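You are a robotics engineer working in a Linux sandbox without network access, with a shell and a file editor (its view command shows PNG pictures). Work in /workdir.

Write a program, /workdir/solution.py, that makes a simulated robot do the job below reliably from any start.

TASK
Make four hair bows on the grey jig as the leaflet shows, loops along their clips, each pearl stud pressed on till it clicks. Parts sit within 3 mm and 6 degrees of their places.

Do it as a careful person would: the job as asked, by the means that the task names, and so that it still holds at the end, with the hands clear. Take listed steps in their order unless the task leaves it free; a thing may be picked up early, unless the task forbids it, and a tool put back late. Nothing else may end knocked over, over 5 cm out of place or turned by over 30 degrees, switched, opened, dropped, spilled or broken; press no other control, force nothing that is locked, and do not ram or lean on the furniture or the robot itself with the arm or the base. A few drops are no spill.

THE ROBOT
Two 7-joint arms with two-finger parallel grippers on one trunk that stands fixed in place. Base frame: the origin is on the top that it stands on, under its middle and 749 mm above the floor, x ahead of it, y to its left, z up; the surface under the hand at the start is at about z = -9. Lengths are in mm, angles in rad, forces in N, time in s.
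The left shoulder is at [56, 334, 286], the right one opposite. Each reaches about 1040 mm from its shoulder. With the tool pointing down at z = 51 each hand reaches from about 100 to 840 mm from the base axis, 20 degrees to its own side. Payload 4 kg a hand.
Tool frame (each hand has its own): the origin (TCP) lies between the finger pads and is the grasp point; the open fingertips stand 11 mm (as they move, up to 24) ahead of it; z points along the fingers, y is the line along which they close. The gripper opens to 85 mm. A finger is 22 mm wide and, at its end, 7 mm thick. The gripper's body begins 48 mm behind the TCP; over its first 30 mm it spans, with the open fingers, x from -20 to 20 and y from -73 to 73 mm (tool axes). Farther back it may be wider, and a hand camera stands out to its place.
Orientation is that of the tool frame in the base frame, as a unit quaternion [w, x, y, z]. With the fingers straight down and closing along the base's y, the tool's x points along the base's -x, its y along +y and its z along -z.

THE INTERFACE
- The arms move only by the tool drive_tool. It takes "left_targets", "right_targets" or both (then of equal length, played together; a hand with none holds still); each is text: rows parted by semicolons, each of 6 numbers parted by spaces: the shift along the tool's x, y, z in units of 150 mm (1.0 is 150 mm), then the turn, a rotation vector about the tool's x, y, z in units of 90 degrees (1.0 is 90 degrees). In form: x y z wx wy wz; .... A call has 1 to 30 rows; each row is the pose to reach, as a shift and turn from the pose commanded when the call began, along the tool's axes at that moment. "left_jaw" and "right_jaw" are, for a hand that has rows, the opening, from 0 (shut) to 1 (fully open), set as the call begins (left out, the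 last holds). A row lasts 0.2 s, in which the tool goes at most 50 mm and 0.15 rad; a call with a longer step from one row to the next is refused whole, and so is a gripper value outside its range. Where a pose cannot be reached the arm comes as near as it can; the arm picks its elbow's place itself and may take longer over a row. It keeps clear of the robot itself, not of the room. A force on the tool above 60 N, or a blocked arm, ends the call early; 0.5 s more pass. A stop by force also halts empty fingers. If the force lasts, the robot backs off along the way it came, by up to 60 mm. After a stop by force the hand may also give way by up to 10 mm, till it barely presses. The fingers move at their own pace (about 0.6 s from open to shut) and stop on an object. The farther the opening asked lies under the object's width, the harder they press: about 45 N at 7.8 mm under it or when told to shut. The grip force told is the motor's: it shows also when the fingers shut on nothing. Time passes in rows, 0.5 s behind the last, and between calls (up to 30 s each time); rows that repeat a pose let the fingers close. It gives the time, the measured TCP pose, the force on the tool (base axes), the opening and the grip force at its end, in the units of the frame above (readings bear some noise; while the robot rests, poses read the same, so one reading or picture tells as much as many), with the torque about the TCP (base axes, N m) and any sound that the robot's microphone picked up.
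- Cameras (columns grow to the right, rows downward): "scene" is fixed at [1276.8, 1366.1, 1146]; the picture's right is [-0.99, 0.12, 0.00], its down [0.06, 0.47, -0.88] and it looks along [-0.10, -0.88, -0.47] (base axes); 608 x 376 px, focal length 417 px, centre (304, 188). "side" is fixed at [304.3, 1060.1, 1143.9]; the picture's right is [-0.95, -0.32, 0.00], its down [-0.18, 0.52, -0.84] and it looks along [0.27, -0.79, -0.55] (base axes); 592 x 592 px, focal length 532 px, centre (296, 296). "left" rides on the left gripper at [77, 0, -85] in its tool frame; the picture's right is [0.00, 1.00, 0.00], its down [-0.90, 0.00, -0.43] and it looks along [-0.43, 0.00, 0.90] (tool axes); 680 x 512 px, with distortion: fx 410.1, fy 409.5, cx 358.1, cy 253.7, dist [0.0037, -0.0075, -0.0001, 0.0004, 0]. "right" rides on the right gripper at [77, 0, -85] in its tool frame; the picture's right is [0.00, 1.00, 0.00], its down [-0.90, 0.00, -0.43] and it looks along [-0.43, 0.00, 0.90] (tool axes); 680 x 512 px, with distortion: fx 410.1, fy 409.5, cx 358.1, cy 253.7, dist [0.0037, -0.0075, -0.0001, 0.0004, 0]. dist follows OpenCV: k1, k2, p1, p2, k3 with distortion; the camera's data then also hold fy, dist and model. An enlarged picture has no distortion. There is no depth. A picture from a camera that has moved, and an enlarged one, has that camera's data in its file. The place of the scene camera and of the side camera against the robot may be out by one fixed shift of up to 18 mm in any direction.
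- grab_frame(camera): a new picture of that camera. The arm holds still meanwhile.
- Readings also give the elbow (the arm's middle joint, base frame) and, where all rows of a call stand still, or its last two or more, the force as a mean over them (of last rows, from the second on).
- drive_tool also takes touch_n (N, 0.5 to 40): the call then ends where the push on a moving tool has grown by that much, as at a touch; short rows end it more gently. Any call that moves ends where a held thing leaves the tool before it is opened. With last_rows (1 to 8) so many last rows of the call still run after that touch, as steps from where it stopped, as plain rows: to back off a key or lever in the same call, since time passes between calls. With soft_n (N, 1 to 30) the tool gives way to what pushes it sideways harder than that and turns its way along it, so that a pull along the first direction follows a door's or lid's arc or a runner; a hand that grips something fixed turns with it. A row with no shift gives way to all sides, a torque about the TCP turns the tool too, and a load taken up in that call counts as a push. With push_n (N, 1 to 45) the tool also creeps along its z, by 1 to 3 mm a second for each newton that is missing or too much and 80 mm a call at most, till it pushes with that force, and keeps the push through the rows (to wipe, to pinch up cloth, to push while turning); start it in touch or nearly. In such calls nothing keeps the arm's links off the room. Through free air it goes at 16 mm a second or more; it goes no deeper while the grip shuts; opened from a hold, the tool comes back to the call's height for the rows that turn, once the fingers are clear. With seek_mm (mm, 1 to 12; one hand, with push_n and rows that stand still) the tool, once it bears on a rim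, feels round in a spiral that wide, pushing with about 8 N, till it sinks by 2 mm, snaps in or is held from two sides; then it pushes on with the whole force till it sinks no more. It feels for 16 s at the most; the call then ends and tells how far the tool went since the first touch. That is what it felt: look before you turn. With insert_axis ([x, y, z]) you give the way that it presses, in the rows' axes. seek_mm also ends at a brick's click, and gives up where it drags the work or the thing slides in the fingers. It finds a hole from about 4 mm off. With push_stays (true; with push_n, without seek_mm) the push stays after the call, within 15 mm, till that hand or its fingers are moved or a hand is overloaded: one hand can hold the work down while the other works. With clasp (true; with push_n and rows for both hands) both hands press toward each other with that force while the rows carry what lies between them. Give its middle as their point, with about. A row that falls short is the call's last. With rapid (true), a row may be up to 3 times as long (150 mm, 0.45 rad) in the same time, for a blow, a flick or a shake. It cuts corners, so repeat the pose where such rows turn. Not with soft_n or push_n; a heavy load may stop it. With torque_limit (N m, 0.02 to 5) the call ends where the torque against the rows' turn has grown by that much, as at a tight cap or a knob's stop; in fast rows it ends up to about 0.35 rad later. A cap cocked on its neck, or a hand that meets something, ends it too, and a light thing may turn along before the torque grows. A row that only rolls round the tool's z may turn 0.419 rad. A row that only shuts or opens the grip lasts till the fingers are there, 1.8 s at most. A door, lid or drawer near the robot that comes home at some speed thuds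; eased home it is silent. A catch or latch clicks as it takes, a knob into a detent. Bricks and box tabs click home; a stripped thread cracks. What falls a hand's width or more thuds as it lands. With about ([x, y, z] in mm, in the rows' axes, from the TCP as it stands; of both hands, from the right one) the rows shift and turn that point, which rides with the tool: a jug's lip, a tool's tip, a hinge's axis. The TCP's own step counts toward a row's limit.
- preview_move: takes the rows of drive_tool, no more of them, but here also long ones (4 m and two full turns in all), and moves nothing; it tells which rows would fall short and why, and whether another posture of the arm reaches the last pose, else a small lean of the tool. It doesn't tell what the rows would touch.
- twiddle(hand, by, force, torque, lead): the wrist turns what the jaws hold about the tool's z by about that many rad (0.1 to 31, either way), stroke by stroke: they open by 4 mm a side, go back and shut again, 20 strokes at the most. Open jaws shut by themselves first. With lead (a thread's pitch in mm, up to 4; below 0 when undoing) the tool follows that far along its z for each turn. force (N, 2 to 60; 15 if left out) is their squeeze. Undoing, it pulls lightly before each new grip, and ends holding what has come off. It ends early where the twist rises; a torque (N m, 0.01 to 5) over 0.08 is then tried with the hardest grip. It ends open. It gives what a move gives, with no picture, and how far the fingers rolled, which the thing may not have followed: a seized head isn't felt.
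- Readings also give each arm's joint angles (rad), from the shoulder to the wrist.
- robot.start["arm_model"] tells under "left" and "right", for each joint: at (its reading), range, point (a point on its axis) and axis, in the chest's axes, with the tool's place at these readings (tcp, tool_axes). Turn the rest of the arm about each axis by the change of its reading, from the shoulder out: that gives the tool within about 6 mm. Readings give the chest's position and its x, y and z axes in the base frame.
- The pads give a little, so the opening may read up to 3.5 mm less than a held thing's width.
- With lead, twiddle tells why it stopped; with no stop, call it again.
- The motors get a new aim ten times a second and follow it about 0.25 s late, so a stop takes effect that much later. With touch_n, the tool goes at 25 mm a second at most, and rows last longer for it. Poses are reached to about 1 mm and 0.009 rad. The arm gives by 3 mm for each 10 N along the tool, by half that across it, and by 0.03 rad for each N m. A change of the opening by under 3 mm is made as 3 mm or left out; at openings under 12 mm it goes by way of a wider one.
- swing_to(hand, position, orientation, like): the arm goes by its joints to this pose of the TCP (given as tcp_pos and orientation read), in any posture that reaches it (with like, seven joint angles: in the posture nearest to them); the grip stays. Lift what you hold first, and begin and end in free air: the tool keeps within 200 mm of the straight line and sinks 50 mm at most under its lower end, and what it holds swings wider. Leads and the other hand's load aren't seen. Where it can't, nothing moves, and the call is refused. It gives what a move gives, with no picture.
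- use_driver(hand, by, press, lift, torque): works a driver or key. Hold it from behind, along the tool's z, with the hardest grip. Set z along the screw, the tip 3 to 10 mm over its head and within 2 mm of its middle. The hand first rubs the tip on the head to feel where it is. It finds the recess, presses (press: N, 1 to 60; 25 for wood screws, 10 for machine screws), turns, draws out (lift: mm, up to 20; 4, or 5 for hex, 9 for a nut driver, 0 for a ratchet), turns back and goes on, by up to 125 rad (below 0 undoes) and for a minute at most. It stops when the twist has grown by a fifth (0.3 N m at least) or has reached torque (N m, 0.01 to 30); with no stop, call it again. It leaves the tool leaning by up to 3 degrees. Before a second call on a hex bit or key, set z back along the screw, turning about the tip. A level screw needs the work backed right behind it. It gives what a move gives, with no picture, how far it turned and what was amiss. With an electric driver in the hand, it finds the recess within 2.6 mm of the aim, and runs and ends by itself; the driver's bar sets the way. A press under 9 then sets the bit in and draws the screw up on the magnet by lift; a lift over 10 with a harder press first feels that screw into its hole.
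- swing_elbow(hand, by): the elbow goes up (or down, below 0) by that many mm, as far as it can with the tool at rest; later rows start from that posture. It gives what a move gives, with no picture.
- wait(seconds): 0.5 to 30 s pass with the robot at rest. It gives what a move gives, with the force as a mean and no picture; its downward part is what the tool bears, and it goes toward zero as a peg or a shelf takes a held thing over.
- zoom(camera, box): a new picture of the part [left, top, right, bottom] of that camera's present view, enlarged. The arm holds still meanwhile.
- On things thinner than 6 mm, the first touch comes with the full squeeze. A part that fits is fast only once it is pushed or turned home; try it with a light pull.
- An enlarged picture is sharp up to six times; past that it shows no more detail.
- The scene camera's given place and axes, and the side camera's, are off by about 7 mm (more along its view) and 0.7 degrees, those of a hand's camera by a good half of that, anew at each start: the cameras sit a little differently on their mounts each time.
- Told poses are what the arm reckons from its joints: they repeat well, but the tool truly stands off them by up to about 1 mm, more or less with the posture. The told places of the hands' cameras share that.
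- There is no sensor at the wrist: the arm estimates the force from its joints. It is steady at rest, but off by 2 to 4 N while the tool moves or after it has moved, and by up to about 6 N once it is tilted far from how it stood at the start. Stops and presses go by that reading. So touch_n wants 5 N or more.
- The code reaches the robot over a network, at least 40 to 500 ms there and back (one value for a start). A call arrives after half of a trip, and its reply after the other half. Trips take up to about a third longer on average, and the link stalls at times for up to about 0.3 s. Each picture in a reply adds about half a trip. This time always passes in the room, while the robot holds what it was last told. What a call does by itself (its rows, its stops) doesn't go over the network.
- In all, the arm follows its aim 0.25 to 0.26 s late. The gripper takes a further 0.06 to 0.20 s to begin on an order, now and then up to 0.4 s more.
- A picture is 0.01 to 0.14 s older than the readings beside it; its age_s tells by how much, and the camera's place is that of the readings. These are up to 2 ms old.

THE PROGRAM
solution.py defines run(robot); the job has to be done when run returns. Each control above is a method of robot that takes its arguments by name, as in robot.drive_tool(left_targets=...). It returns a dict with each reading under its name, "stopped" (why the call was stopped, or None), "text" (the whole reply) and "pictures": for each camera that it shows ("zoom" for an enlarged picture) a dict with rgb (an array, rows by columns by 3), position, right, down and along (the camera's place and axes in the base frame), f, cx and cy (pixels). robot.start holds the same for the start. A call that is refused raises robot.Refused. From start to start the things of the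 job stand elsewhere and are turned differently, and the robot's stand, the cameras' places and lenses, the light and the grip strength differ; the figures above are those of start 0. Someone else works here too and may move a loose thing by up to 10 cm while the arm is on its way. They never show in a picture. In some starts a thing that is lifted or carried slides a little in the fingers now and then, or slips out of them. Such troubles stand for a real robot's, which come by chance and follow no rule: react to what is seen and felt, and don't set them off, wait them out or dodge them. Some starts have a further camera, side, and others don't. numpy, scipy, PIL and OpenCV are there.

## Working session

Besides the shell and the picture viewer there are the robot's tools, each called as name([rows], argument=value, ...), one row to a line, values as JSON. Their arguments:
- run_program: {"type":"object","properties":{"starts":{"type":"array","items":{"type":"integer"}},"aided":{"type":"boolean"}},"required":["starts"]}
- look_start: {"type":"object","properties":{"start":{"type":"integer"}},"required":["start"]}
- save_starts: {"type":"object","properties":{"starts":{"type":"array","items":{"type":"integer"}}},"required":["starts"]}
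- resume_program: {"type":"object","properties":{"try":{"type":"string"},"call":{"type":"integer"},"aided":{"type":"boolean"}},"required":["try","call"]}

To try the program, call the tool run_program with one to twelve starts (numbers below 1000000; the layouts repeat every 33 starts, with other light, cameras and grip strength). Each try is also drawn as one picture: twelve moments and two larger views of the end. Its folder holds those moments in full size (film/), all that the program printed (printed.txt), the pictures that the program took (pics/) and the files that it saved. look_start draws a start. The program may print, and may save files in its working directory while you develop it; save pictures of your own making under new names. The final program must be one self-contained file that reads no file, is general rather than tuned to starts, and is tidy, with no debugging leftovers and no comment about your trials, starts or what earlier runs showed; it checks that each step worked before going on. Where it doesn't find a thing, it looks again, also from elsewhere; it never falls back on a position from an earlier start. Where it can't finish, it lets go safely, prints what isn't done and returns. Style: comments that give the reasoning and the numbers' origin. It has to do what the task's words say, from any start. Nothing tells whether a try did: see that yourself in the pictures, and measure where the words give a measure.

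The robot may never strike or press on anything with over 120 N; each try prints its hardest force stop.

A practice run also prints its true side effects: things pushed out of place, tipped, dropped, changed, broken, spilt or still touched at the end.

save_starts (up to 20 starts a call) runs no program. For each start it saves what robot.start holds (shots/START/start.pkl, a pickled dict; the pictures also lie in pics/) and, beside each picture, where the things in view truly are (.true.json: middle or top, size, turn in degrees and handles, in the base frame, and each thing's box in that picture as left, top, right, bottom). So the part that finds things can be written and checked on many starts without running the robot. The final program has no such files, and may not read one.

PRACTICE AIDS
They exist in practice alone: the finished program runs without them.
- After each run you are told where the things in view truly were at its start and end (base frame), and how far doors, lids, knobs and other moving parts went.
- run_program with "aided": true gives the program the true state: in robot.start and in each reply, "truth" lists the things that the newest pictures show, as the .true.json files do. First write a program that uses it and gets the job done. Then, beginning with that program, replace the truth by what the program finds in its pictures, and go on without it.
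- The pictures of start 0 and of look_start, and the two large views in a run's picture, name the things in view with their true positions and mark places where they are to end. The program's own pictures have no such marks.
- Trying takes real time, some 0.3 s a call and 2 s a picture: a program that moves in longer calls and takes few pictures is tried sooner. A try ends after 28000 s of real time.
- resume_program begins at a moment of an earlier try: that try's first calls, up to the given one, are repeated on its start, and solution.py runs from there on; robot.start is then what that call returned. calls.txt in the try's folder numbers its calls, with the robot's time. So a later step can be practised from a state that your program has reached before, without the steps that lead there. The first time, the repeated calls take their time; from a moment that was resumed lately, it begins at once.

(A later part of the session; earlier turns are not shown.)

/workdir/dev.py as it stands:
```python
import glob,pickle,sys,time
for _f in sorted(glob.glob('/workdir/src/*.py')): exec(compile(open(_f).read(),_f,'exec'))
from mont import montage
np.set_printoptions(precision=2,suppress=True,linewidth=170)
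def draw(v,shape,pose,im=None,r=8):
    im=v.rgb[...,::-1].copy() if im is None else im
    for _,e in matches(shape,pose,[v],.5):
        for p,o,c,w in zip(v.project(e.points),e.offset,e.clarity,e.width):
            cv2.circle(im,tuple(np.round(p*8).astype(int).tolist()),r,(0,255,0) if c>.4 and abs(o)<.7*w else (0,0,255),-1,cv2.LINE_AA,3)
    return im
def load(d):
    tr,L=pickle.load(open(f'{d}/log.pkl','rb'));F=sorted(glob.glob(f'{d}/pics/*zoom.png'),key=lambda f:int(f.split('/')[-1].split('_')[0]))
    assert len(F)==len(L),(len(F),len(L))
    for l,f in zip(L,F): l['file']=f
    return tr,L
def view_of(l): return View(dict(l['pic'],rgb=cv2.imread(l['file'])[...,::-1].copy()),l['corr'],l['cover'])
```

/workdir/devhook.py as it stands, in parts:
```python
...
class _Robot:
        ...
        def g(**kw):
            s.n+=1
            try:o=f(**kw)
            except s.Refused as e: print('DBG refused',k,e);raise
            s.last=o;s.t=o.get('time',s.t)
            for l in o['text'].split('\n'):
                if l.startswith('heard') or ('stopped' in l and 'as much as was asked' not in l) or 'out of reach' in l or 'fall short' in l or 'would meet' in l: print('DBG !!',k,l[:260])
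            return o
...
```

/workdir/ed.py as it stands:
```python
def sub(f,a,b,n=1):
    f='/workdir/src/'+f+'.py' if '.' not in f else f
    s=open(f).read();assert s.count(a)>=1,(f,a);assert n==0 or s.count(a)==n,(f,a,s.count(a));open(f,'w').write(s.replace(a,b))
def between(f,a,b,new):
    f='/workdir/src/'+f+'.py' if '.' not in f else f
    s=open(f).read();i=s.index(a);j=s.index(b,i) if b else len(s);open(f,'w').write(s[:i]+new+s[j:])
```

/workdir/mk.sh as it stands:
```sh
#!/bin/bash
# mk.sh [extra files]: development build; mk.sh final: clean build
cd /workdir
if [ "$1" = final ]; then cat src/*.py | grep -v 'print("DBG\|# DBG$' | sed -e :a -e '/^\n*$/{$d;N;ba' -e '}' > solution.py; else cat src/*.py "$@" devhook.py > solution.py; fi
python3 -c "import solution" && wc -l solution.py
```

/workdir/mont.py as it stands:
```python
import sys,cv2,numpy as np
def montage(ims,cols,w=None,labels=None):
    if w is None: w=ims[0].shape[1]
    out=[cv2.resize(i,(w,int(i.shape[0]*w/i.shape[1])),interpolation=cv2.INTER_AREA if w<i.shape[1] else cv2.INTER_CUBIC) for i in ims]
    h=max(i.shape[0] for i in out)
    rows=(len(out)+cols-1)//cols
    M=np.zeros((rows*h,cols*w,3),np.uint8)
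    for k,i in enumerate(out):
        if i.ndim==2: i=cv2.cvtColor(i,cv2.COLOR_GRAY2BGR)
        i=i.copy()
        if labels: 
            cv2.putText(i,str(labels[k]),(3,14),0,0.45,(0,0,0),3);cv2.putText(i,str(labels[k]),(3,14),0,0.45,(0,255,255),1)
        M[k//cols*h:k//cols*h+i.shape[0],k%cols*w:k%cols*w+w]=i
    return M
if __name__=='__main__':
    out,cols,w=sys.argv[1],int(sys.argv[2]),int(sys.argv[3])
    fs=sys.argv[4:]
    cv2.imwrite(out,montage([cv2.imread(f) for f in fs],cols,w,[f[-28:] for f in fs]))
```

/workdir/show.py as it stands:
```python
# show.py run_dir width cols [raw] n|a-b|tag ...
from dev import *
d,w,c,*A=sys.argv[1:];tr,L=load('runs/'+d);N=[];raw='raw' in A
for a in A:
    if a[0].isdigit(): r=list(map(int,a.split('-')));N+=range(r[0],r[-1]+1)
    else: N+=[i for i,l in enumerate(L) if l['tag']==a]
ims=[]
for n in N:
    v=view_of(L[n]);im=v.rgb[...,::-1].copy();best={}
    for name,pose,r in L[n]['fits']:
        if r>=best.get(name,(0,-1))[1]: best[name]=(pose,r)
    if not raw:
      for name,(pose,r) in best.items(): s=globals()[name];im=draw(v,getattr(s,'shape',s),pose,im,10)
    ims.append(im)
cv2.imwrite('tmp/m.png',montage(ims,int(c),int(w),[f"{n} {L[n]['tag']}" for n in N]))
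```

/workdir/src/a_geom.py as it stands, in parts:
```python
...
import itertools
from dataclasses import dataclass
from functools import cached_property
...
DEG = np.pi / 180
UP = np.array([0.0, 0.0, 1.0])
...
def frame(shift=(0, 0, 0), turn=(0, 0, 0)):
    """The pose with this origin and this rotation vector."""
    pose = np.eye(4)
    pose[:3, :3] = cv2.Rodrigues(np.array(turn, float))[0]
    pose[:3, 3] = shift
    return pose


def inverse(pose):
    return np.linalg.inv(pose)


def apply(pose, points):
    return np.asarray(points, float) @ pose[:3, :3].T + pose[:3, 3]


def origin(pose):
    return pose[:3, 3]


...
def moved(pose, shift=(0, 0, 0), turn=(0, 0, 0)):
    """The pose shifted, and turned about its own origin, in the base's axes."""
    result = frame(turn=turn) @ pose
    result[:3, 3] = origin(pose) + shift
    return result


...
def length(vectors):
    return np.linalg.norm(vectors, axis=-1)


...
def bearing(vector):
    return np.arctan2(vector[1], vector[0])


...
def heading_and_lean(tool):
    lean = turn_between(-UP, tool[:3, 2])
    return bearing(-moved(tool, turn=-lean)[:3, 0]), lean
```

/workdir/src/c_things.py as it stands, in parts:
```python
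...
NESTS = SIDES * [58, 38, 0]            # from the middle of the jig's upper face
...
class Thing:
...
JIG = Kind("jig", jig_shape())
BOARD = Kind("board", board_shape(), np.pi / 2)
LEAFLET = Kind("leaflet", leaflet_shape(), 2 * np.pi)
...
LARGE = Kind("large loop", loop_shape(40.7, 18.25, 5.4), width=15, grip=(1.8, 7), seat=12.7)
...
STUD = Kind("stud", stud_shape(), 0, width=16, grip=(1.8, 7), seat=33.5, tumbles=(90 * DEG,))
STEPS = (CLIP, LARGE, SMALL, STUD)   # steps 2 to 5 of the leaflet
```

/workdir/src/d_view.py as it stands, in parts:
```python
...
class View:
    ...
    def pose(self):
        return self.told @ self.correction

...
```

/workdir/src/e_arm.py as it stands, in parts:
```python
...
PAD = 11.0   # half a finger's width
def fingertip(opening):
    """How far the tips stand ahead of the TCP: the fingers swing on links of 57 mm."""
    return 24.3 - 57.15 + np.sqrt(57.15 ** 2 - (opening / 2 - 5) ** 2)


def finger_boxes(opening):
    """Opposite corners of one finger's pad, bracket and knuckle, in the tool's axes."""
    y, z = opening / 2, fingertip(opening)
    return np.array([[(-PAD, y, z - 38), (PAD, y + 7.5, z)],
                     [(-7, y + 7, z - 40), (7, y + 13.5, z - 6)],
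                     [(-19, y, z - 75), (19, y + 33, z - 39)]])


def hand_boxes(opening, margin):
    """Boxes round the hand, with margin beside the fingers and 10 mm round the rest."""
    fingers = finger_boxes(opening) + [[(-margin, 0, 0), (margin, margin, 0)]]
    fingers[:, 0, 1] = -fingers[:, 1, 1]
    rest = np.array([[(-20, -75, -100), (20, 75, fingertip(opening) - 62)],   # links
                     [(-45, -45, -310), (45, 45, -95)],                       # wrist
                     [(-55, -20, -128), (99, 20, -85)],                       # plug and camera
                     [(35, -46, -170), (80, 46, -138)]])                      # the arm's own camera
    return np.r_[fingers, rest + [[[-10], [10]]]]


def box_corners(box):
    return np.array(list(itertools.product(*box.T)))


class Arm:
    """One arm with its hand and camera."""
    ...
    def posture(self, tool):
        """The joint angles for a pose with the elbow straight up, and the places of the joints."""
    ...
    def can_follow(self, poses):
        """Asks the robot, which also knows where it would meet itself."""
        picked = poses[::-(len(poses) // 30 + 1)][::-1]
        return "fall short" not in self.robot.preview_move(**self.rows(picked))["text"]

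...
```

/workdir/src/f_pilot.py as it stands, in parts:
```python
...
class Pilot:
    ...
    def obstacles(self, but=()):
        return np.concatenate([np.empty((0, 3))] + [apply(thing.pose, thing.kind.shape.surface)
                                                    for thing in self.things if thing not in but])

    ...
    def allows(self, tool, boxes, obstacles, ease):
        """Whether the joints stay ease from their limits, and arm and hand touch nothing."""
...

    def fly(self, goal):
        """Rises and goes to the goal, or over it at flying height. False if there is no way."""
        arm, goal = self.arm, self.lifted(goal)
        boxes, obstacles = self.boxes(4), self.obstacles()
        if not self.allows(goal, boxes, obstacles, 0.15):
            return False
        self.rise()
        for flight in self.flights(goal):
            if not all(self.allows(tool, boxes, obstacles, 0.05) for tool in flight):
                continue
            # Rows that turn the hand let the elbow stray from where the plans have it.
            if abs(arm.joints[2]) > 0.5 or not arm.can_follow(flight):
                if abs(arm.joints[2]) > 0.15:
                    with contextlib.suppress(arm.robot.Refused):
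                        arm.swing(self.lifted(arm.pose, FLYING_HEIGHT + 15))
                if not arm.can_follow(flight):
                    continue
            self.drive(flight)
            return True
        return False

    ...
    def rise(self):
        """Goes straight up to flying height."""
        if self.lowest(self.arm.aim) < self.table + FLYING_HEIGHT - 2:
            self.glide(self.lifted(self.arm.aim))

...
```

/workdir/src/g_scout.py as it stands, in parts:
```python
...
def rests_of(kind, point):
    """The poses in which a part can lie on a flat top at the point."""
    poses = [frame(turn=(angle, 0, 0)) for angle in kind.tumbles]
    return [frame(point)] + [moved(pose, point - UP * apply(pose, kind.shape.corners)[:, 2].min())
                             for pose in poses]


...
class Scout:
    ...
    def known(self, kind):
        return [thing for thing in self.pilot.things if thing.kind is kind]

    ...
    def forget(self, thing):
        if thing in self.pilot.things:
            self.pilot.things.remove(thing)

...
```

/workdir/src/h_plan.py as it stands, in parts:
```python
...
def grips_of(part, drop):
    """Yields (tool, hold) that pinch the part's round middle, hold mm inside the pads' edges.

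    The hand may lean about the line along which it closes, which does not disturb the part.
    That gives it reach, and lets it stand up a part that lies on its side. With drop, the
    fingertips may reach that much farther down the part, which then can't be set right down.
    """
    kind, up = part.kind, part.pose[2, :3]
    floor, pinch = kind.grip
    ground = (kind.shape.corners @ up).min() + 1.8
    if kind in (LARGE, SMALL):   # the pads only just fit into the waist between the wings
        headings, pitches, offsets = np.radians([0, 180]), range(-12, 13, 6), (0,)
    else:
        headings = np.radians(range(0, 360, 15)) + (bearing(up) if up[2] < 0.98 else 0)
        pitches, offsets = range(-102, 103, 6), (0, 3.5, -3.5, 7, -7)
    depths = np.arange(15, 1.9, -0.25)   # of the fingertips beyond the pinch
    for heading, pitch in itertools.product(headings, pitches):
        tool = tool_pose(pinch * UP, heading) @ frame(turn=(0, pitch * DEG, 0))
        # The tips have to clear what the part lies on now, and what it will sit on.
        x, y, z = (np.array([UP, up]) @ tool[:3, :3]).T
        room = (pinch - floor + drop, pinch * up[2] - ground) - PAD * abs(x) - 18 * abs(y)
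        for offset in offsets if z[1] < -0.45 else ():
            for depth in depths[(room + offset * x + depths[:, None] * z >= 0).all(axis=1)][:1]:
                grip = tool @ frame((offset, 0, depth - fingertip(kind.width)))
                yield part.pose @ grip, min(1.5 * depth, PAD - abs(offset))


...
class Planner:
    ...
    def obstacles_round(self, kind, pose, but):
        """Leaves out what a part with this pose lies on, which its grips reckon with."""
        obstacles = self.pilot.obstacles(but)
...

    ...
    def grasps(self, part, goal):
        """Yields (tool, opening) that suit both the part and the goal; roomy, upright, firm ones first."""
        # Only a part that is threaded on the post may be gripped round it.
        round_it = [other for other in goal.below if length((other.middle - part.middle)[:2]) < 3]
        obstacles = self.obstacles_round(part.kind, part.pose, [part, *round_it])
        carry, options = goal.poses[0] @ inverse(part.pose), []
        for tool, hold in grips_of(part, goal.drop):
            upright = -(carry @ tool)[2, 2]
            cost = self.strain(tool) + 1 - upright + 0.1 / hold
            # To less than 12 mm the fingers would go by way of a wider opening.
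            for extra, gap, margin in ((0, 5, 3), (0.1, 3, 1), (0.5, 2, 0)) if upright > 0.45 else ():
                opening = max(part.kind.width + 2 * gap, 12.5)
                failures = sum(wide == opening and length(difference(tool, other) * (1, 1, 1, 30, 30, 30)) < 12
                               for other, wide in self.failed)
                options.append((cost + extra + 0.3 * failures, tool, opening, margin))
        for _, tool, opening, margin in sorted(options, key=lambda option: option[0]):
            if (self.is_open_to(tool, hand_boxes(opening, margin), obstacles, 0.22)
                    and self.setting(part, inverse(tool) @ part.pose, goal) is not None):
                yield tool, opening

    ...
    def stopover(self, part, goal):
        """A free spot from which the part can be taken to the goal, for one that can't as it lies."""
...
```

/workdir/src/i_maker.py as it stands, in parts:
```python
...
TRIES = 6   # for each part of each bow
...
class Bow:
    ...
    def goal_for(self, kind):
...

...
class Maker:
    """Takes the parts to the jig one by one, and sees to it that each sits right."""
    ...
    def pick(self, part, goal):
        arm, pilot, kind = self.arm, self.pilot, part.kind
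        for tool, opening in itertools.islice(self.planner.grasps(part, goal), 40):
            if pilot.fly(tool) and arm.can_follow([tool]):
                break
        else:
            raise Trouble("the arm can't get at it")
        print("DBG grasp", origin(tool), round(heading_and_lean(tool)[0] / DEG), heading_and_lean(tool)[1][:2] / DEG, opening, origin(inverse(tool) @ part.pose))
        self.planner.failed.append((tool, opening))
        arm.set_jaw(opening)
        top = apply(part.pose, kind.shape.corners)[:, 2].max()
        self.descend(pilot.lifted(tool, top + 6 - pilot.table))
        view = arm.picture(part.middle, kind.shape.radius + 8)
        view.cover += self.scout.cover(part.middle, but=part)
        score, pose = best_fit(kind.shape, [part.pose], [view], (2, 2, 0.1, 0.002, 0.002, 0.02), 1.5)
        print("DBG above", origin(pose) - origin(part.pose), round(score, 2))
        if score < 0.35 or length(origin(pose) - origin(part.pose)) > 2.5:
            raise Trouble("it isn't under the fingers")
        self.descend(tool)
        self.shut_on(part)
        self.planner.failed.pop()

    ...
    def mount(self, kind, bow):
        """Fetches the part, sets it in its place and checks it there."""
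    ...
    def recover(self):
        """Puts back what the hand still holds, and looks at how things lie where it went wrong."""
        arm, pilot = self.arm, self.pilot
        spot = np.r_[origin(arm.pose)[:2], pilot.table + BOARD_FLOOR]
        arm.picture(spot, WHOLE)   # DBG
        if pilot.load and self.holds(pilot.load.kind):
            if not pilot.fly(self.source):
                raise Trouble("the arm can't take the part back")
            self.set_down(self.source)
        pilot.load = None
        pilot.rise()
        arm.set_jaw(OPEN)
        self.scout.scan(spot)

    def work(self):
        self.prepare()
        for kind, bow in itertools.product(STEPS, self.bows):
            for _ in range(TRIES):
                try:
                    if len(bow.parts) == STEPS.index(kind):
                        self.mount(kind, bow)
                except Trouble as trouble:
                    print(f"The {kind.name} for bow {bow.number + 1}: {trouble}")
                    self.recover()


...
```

```bash
cd /workdir && sed -i 's/^from dataclasses import dataclass$/from dataclasses import dataclass, replace/' src/a_geom.py && cat > t3.py <<'E'
from dev import *
import types
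def world(run,s):
    tr,L=load(f'runs/{run}_start{s}')
    arm=Arm(types.SimpleNamespace(start=pickle.load(open(f'shots/{s}/start.pkl','rb'))),'right');m=Maker(arm);P=m.pilot
    F=sorted([f for l in L[2:] for f in l['fits']],key=lambda f:-f[2])
    for f in F:
        if f[0] in('JIG','BOARD','LEAFLET') and f[2]>.45 and not any(t.kind is globals()[f[0]] and length(origin(t.pose)-origin(f[1]))<200 for t in P.things): P.things.append(Thing(globals()[f[0]],f[1]))
    jig=m.scout.jig=m.scout.known(JIG)[0];P.table=jig.pose[2,3]-16
    for t in tr:
        for k in STEPS:
            if k.name.split()[0] in t['name']:
                p=moved(frame(turn=(t.get('tilt',0)*DEG,0,0)),turn=t['yaw']*DEG*UP);P.things.append(Thing(k,moved(p,t['centre']-apply(p,k.shape.middle))))
    m.bows=[Bow(i,frame(origin(jig.pose),bearing(jig.pose[:,0])*UP)@frame(n),[]) for i,n in enumerate(NESTS)]
    return m
if __name__=='__main__':
  for s in (19,12,48):
    m=world('010',s);print(s,[t.kind.name for t in m.pilot.things if t.kind not in STEPS])
    if s==12: m.pilot.things.append(Thing(STUD,rests_of(STUD,np.array([420,80,m.pilot.table]))[1]))
    for p in m.pilot.things:
        if p.kind not in STEPS: continue
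        t0=time.time();goal=m.bows[3].goal_for(p.kind);g=next(m.planner.grasps(p,goal),None)
        if not g:
            goal=m.planner.stopover(p,goal);print('stop',origin(goal.poses[0]),goal.poses[0][:3,2],goal.drop);g=next(m.planner.grasps(p,goal),None)
        h,l=heading_and_lean(g[0]);print(p.kind.name,p.middle,round(h/DEG),l[:2]/DEG,g[1],origin(inverse(g[0])@p.pose),round(time.time()-t0,1))
E
python3 t3.py
```

```text
19 ['leaflet', 'jig', 'board', 'board']
stop [196.73 257.27   8.96] [ 0. -1.  0.] 0
clip [ 466. -297.    1.] -152 [-5.63 10.6 ] 12.5 [30.32  0.   15.29] 1.1
large loop [ 567. -106.    7.] 130 [ 0. -0.] 25 [ 0.    0.   26.25] 0.0
small loop [261. 178.   7.] -44 [ 0. -0.] 25 [ 0.    0.   26.25] 0.0
clip [ 606. -231.   22.] -166 [ 0. -0.] 14.5 [-0.   -0.   40.23] 0.1
large loop [609. -66.   7.] 132 [ 0. -0.] 25 [ 0.    0.   26.25] 0.0
small loop [217. 140.   7.] -47 [ 0. -0.] 25 [-0.    0.   26.25] 0.0
clip [ 661. -198.   22.] -162 [ 0. -0.] 14.5 [-0.   -0.   40.23] 0.1
large loop [ 483. -186.    7.] 134 [ 0. -0.] 25 [ 0.    0.   26.25] 0.0
small loop [362. 242.   7.] -45 [ 0. -0.] 25 [-0.   -0.   26.25] 0.0
clip [ 690. -151.   22.] -170 [ 0. -0.] 14.5 [ 0.    0.   40.23] 0.1
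large loop [ 525. -146.    7.] 136 [ 0. -0.] 25 [-0.    0.   26.25] 0.0
small loop [305. 216.   7.] -53 [ 0. -0.] 25 [-0.    0.   26.25] 0.0
stud [146. 191.   9.] -142 [ 0. -0.] 26 [-3.5   0.   26.22] 0.1
stud [138. 235.   9.] -91 [ 0. -0.] 26 [-3.5   0.   26.22] 0.1
stud [243. 267.   9.] -103 [ 0. -0.] 26 [-3.5  -0.   26.22] 0.1
12 ['leaflet', 'jig', 'board', 'board']
clip [ 533. -486.   12.] 163 [ 0. -0.] 14.5 [-0.    0.   40.23] 0.1
large loop [ 643. -259.    5.] 127 [ 0. -0.] 25 [ 0.    0.   26.25] 0.0
small loop [422. 195.  -3.] -123 [ 0. -0.] 25 [ 0.    0.   26.25] 0.0
clip [ 658. -393.   20.] 171 [ 0. -0.] 14.5 [ 0.    0.   40.23] 0.1Traceback (most recent call last):
  File "/workdir/t3.py", line 24, in <module>
    goal=m.planner.stopover(p,goal);print('stop',origin(goal.poses[0]),goal.poses[0][:3,2],goal.drop);g=next(m.planner.grasps(p,goal),None)
  File "/workdir/src/h_plan.py", line 121, in stopover
    raise Trouble("the fingers can't get at it")
dev.Trouble: the fingers can't get at it
```

```bash
cd /workdir && python3 - <<'E'
from ed import *
sub('h_plan','min(1.5 * depth, PAD - abs(offset))','depth * (PAD - abs(offset))')
sub('h_plan','+ 0.1 / hold','+ 0.5 / hold')
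sub('h_plan','''"""Yields (tool, hold) that pinch the part's round middle, hold mm inside the pads' edges.''','''"""Yields (tool, hold) that pinch the part's round middle; hold is small near the pads' edges.''')
sub('i_maker','''        for kind, bow in itertools.product(STEPS, self.bows):
            for _ in range(TRIES):
                try:
                    if len(bow.parts) == STEPS.index(kind):
                        self.mount(kind, bow)
                except Trouble as trouble:
                    print(f"The {kind.name} for bow {bow.number + 1}: {trouble}")
                    self.recover()
''','''        for kind, _, bow in itertools.product(STEPS, range(TRIES), self.bows):
            try:
                if len(bow.parts) == STEPS.index(kind):
                    self.mount(kind, bow)
            except Trouble as trouble:
                print(f"The {kind.name} for bow {bow.number + 1}: {trouble}")
                self.recover()
''')
sub('t3.py','''    for p in m.pilot.things:
        if p.kind not in STEPS: continue
''','''    for p in [p for k in STEPS for p in m.scout.known(k)]:
        m.scout.forget(p)
''')
sub('t3.py','(19,12,48)','(12,48)')
E
python3 t3.py; ./mk.sh
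```

```text
12 ['leaflet', 'jig', 'board', 'board']
clip [ 533. -486.   12.] 163 [ 0. -0.] 14.5 [-0.    0.   40.23] 0.1
clip [ 658. -393.   20.] 171 [ 0. -0.] 14.5 [ 0.    0.   40.23] 0.1
clip [ 710. -213.   20.] -170 [ 0. -0.] 14.5 [ 0.   -0.   40.23] 0.1
clip [ 754. -348.   20.] 173 [ 0. -0.] 14.5 [ 0.    0.   40.23] 0.1
large loop [ 643. -259.    5.] 127 [ 0. -0.] 25 [ 0.    0.   26.25] 0.0
large loop [ 688. -222.    5.] 129 [ 0. -0.] 25 [-0.    0.   26.25] 0.0
1599 solution.pyTraceback (most recent call last):
  File "/workdir/t3.py", line 24, in <module>
    goal=m.planner.stopover(p,goal);print('stop',origin(goal.poses[0]),goal.poses[0][:3,2],goal.drop);g=next(m.planner.grasps(p,goal),None)
  File "/workdir/src/h_plan.py", line 121, in stopover
    raise Trouble("the fingers can't get at it")
dev.Trouble: the fingers can't get at it
```

```bash
cd /workdir && python3 - <<'E'
from t3 import *
m=world('010',12)
for p in m.scout.known(LARGE): print(p.middle,bearing(p.pose[:,0])/DEG,[ (origin(inverse(b.pose)@p.pose),round(bearing((inverse(b.pose)@p.pose)[:,0])/DEG)) for b in m.scout.known(BOARD)])
tr,L=load('runs/010_start12');print([(n,l['tag'],l['point'].round()) for n,l in enumerate(L) if 36<n<66])
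E
python3 show.py 010_start12 530 3 raw 39 47 41-44
```

```text
[ 643. -259.    5.] 127.00000000000001 [(array([26.48, 45.03,  9.41]), 87), (array([  59.42, -546.89,    8.27]), 90)]
[ 688. -222.    5.] 129.0 [(array([84.74, 44.93,  9.1 ]), 89), (array([ 117.64, -544.54,    8.33]), 92)]
[ 448. -450.   -3.] 44.0 [(array([-245.53,   21.86,    2.77]), 4), (array([-211.32, -581.53,   -0.09]), 7)]
[ 594. -330.    5.] 116.00000000000001 [(array([-56.5 ,  21.46,   9.75]), 76), (array([ -22.49, -573.95,    8.12]), 79)]
[(37, 'confirm', array([194., 139.,   8.])), (38, 'confirm', array([150.,  68.,   2.])), (39, 'overlook', array([ 543., -257.,   -0.])), (40, 'scan', array([ 543., -257.,   -0.])), (41, 'spot_parts', array([ 595., -330.,    3.])), (42, 'spot_parts', array([ 448., -450.,   -4.])), (43, 'spot_parts', array([ 659., -394.,   19.])), (44, 'confirm', array([ 595., -330.,    4.])), (45, 'confirm', array([ 448., -450.,   -4.])), (46, 'confirm', array([ 660., -395.,   17.])), (47, 'overlook', array([ 740., -226.,    1.])), (48, 'scan', array([ 740., -226.,    1.])), (49, 'overlook', array([ 669., -413.,   -0.])), (50, 'scan', array([ 669., -413.,   -0.])), (51, 'spot_parts', array([ 741., -330.,    5.])), (52, 'spot_parts', array([ 755., -348.,   18.])), (53, 'confirm', array([ 756., -349.,   18.])), (54, 'overlook', array([ 471., -444.,   -2.])), (55, 'scan', array([ 471., -444.,   -2.])), (56, 'overlook', array([ 866., -382.,    1.])), (57, 'scan', array([ 866., -382.,    1.])), (58, 'spot_parts', array([1028., -458.,    6.])), (59, 'overlook', array([ 795., -568.,   -0.])), (60, 'scan', array([ 795., -568.,   -0.])), (61, 'overlook', array([ 597., -599.,   -2.])), (62, 'scan', array([ 597., -599.,   -2.])), (63, 'spot_parts', array([ 534., -485.,   15.])), (64, 'confirm',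 array([ 534., -485.,   14.])), (65, 'measure', array([ 710., -212.,   21.]))]Traceback (most recent call last):
  File "/workdir/show.py", line 10, in <module>
    for name,pose,r in L[n]['fits']:
        ^^^^^^^^^^^
ValueError: too many values to unpack (expected 3)
```

View /workdir/tmp/m.png

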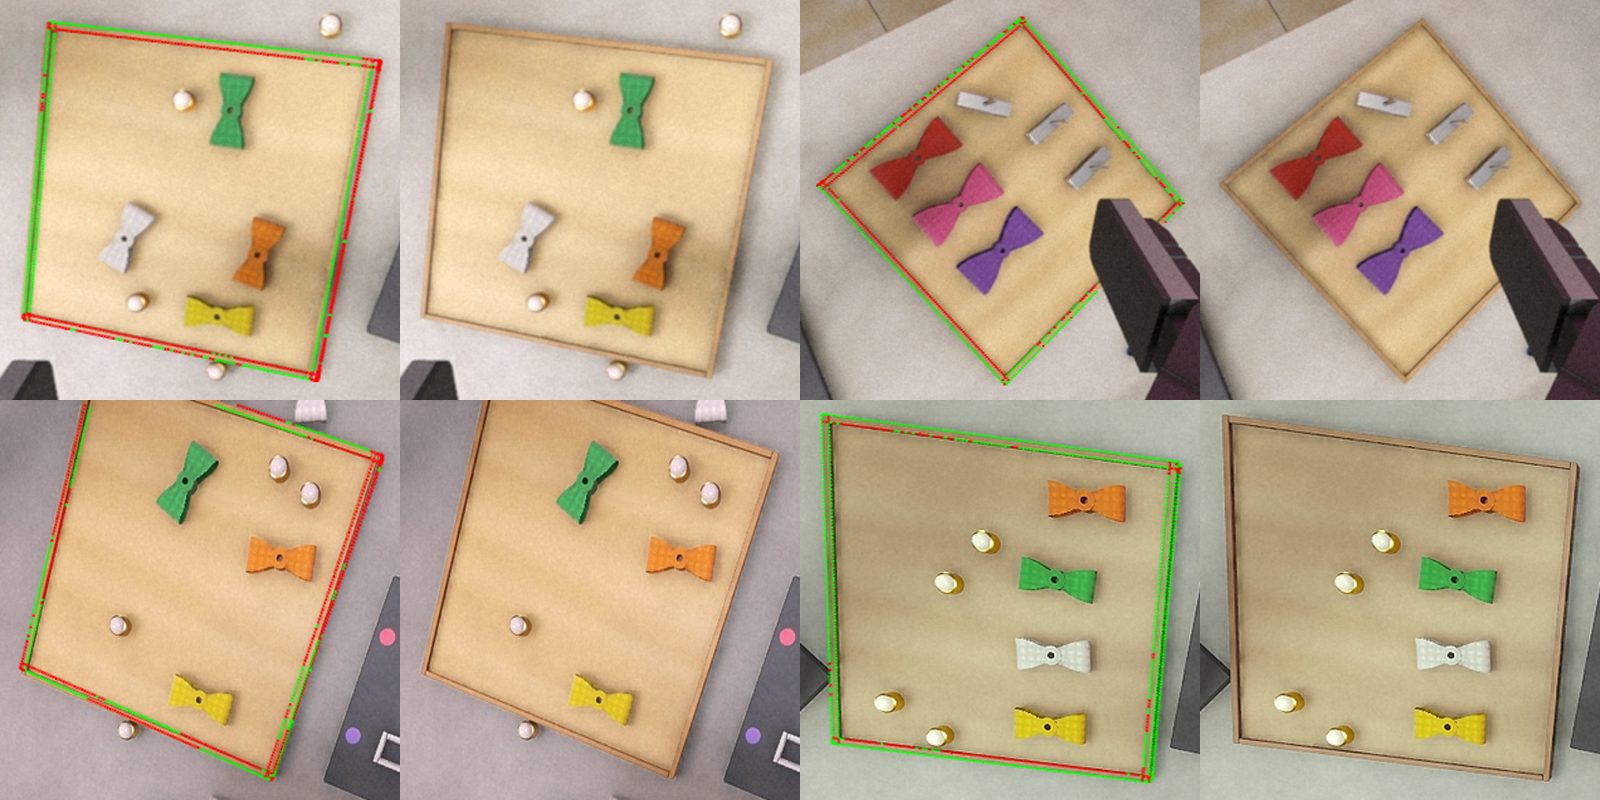

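```bash
cd /workdir && sed -i 's/for name,pose,r in L/for name,pose,r,*_ in L/' show.py && python3 show.py 010_start12 530 3 raw 40 55 62 && python3 - <<'E'
from t3 import *
m=world('010',12);lf=m.scout.known(LEAFLET)[0]
print(origin(lf.pose),bearing(lf.pose[:,0])/DEG)
p=m.scout.known(LARGE)[2];print(origin(inverse(lf.pose)@p.pose),bearing((inverse(lf.pose)@p.pose)[:,0])/DEG)
obs=m.planner.obstacles_round(LARGE,p.pose,[p])
for tool,h in grips_of(p,0):
    B=hand_boxes(21,1);loc=apply(inverse(tool),obs)
    print(heading_and_lean(tool)[0]/DEG,heading_and_lean(tool)[1]/DEG,m.arm.posture(tool)[0],((loc[:,None]>B[:,0])&(loc[:,None]<B[:,1])).all(axis=2).sum(0),m.pilot.allows(tool,B,obs,.22))
print(apply(inverse(lf.pose),m.arm.shoulder),apply(inverse(lf.pose),m.scout.jig.middle))
E
```

```text
[ 317.78 -180.53   -7.79] 128.96639183035333
[-291.41   68.21   -0.63] -84.96639288787235
43.99999999999999 [ 8.34 -8.63  0.  ] [-0.46  0.67  0.    2.09 -0.59  0.36 -1.36] [ 0  0  0 87  0  0  0] False
44.0 [ 4.17 -4.32  0.  ] [-0.38  0.67  0.    2.05 -0.26  0.39 -1.76] [ 0  0  0 97  0  0  0] False
44.0 [ 0. -0.  0.] [-0.3   0.69  0.    2.   -0.    0.45 -2.07] [ 0  0  0 88  0  0  0] False
44.0 [-4.17  4.32  0.  ] [-0.23  0.71  0.    1.94  0.17  0.56 -2.29] [ 0  0  0 76  0  0  0] False
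43.99999999999999 [-8.34  8.63  0.  ] [-0.16  0.75  0.    1.87  0.27  0.67 -2.44] [ 0  0  0 60  0  0  0] False
-136.0 [-8.34  8.63  0.  ] [-0.16  0.75  0.    1.87  0.27  0.67  0.71] [ 0  0  0 60  0  0  0] False
-136.0 [-4.17  4.32  0.  ] [-0.23  0.71  0.    1.94  0.17  0.56  0.85] [ 0  0  0 76  0  0  0] False
-136.0 [ 0. -0.  0.] [-0.3   0.69  0.    2.   -0.    0.45  1.07] [ 0  0  0 88  0  0  0] False
-136.0 [ 4.17 -4.32  0.  ] [-0.38  0.67  0.    2.05 -0.26  0.39  1.38] [ 0  0  0 97  0  0  0] False
-136.0 [ 8.34 -8.63  0.  ] [-0.46  0.67  0.    2.09 -0.59  0.36  1.78] [ 0  0  0 87  0  0  0] False
[ 45.48 294.46 293.25] [  -1.42 -126.11   10.03]
```

View /workdir/tmp/m.png

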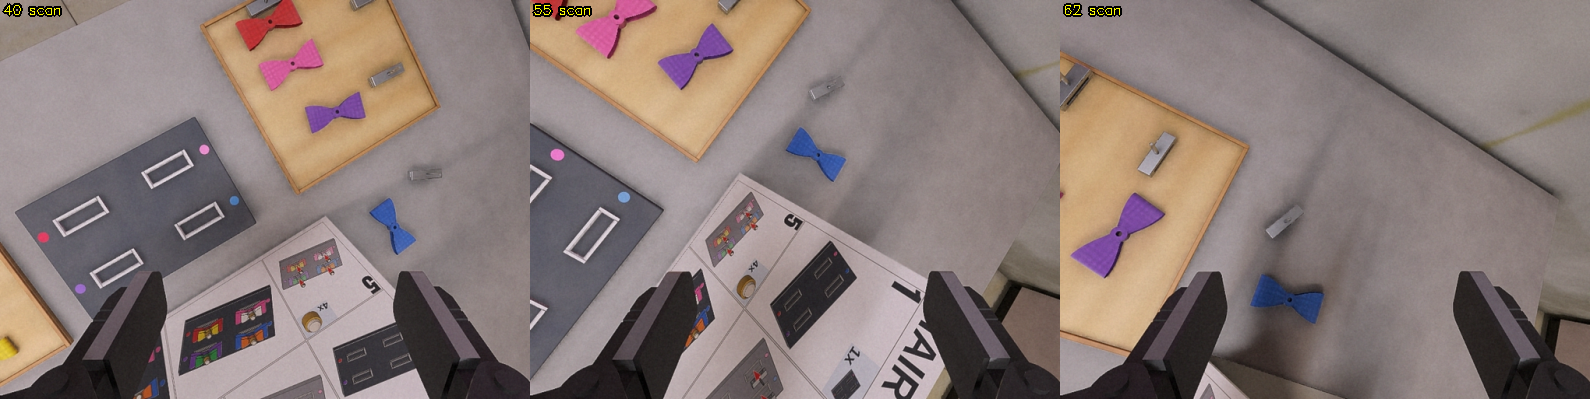

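```bash
cd /workdir && python3 - <<'E'
from ed import *
between('e_arm','def hand_boxes','def box_corners','''def hand_boxes(opening, margin):
    """Boxes round the hand, with margin beside the fingers and a larger one round the rest."""
    fingers = finger_boxes(opening) + [[(-margin, 0, 0), (margin, margin, 0)]]
    fingers[:, 0, 1] = -fingers[:, 1, 1]
    wide = 64 + opening / 8
    rest = np.array([[(-20, -wide, -100), (20, wide, fingertip(opening) - 62)],   # links
                     [(-45, -45, -310), (45, 45, -95)],                           # wrist
                     [(-55, -20, -128), (99, 20, -85)],                           # plug and camera
                     [(35, -46, -170), (80, 46, -138)]])                          # the arm's own camera
    return np.r_[fingers, rest + np.array([[[-1], [1]]]) * (3 + 2 * margin)]


''')
sub('f_pilot','''        boxes, obstacles = self.boxes(4), self.obstacles()
        if not self.allows(goal, boxes, obstacles, 0.15):
            return False
        self.rise()
''','''        obstacles = self.obstacles()
        if not self.allows(goal, self.boxes(margin), obstacles, 0.15):
            return False
        self.rise()
        roomy = self.allows(arm.aim, self.boxes(margin), obstacles, 0)   # it may start in a tight spot
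        boxes = self.boxes(margin if roomy else 0)
''')
sub('f_pilot','def fly(self, goal):','def fly(self, goal, margin=3):')
sub('i_maker','if pilot.fly(tool) and arm.can_follow([tool]):','if (pilot.fly(tool) or pilot.fly(tool, margin=0)) and arm.can_follow([tool]):')
sub('i_maker','if not pilot.fly(self.source):','if not pilot.fly(self.source, margin=0):')
E
python3 t3.py | cut -c1-80; ./mk.sh
```

```text
12 ['leaflet', 'jig', 'board', 'board']
clip [ 533. -486.   12.] 163 [ 0. -0.] 14.5 [-0.    0.   40.23] 0.1
clip [ 658. -393.   20.] 171 [ 0. -0.] 14.5 [ 0.    0.   40.23] 0.1
clip [ 710. -213.   20.] -170 [ 0. -0.] 14.5 [ 0.   -0.   40.23] 0.1
clip [ 754. -348.   20.] 173 [ 0. -0.] 14.5 [ 0.    0.   40.23] 0.1
large loop [ 643. -259.    5.] 127 [ 0. -0.] 25 [ 0.    0.   26.25] 0.0
large loop [ 688. -222.    5.] 129 [ 0. -0.] 25 [-0.    0.   26.25] 0.0
large loop [ 448. -450.   -3.] -136 [ 0. -0.] 25 [-0.    0.   26.25] 0.0
large loop [ 594. -330.    5.] 116 [ 0. -0.] 25 [ 0.   -0.   26.25] 0.0
small loop [422. 195.  -3.] -123 [ 0. -0.] 25 [ 0.    0.   26.25] 0.0
small loop [223.  51.   5.] -50 [ 0. -0.] 25 [-0.    0.   26.25] 0.0
small loop [337. 101.   5.] -41 [ 0. -0.] 25 [ 0.    0.   26.25] 0.0
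small loop [302. 192.   5.] -161 [ 0. -0.] 25 [ 0.   -0.   26.25] 0.0
stud [380. 126.   7.] -108 [ 0. -0.] 26 [ 0.    0.   26.22] 0.1
stud [369. 155.   7.] -124 [ 0. -0.] 26 [-0.   -0.   26.22] 0.1
stud [148.  67.  -1.] -148 [ 0. -0.] 26 [ 3.5   0.   26.22] 0.1
stop [265.64 141.27   7.27] [0. 0. 1.] 9
stud [420.    71.87  -0.6 ] -90 [36.  0.] 26 [ 2.16  0.   26.34] 0.4
48 ['jig', 'leaflet', 'board', 'board']
clip [ 614. -446.   15.] 165 [ 0. -0.] 14.5 [ 0.    0.   40.23] 0.1
clip [ 763. -234.   23.] -178 [ 0.21 -6.  ] 14.5 [-3.24  0.   41.31] 0.1
clip [ 791. -183.   23.] -165 [  3.11 -11.59] 14.5 [-6.45  0.   41.81] 0.2
clip [ 786. -116.   23.] -158 [  4.5  -11.13] 14.5 [-6.45  0.   41.81] 0.2
large loop [ 689. -127.    8.] 148 [ 0. -0.] 25 [ 0.    0.   26.25] 0.0
large loop [717. -76.   8.] 150 [-3.  -5.2] 25 [-0.73 -0.   27.21] 0.0
large loop [ 639. -356.    0.] 176 [ 0. -0.] 25 [ 0.    0.   26.25] 0.0
large loop [ 661. -177.    8.] 154 [ 0. -0.] 25 [ 0.    0.   26.25] 0.0
small loop [233. 168.   7.] -151 [ 0. -0.] 25 [ 0.    0.   26.25] 0.0
small loop [263.  77.   7.] -38 [ 0. -0.] 25 [-0.    0.   26.25] 0.0
small loop [317. 104.   7.] -140 [ 0. -0.] 25 [-0.   -0.   26.25] 0.0
small loop [358. 209.   7.] -131 [ 0. -0.] 25 [ 0.   -0.   26.25] 0.0
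stud [331. 235.  10.] -121 [ 0. -0.] 26 [-0.    0.   26.22] 0.1
stud [449. 224.   2.] -120 [ 0. -0.] 26 [-0.    0.   26.22] 0.1
stud [211. 118.  10.] -108 [ 0. -0.] 26 [ 0.    0.   26.22] 0.1
1602 solution.py
```

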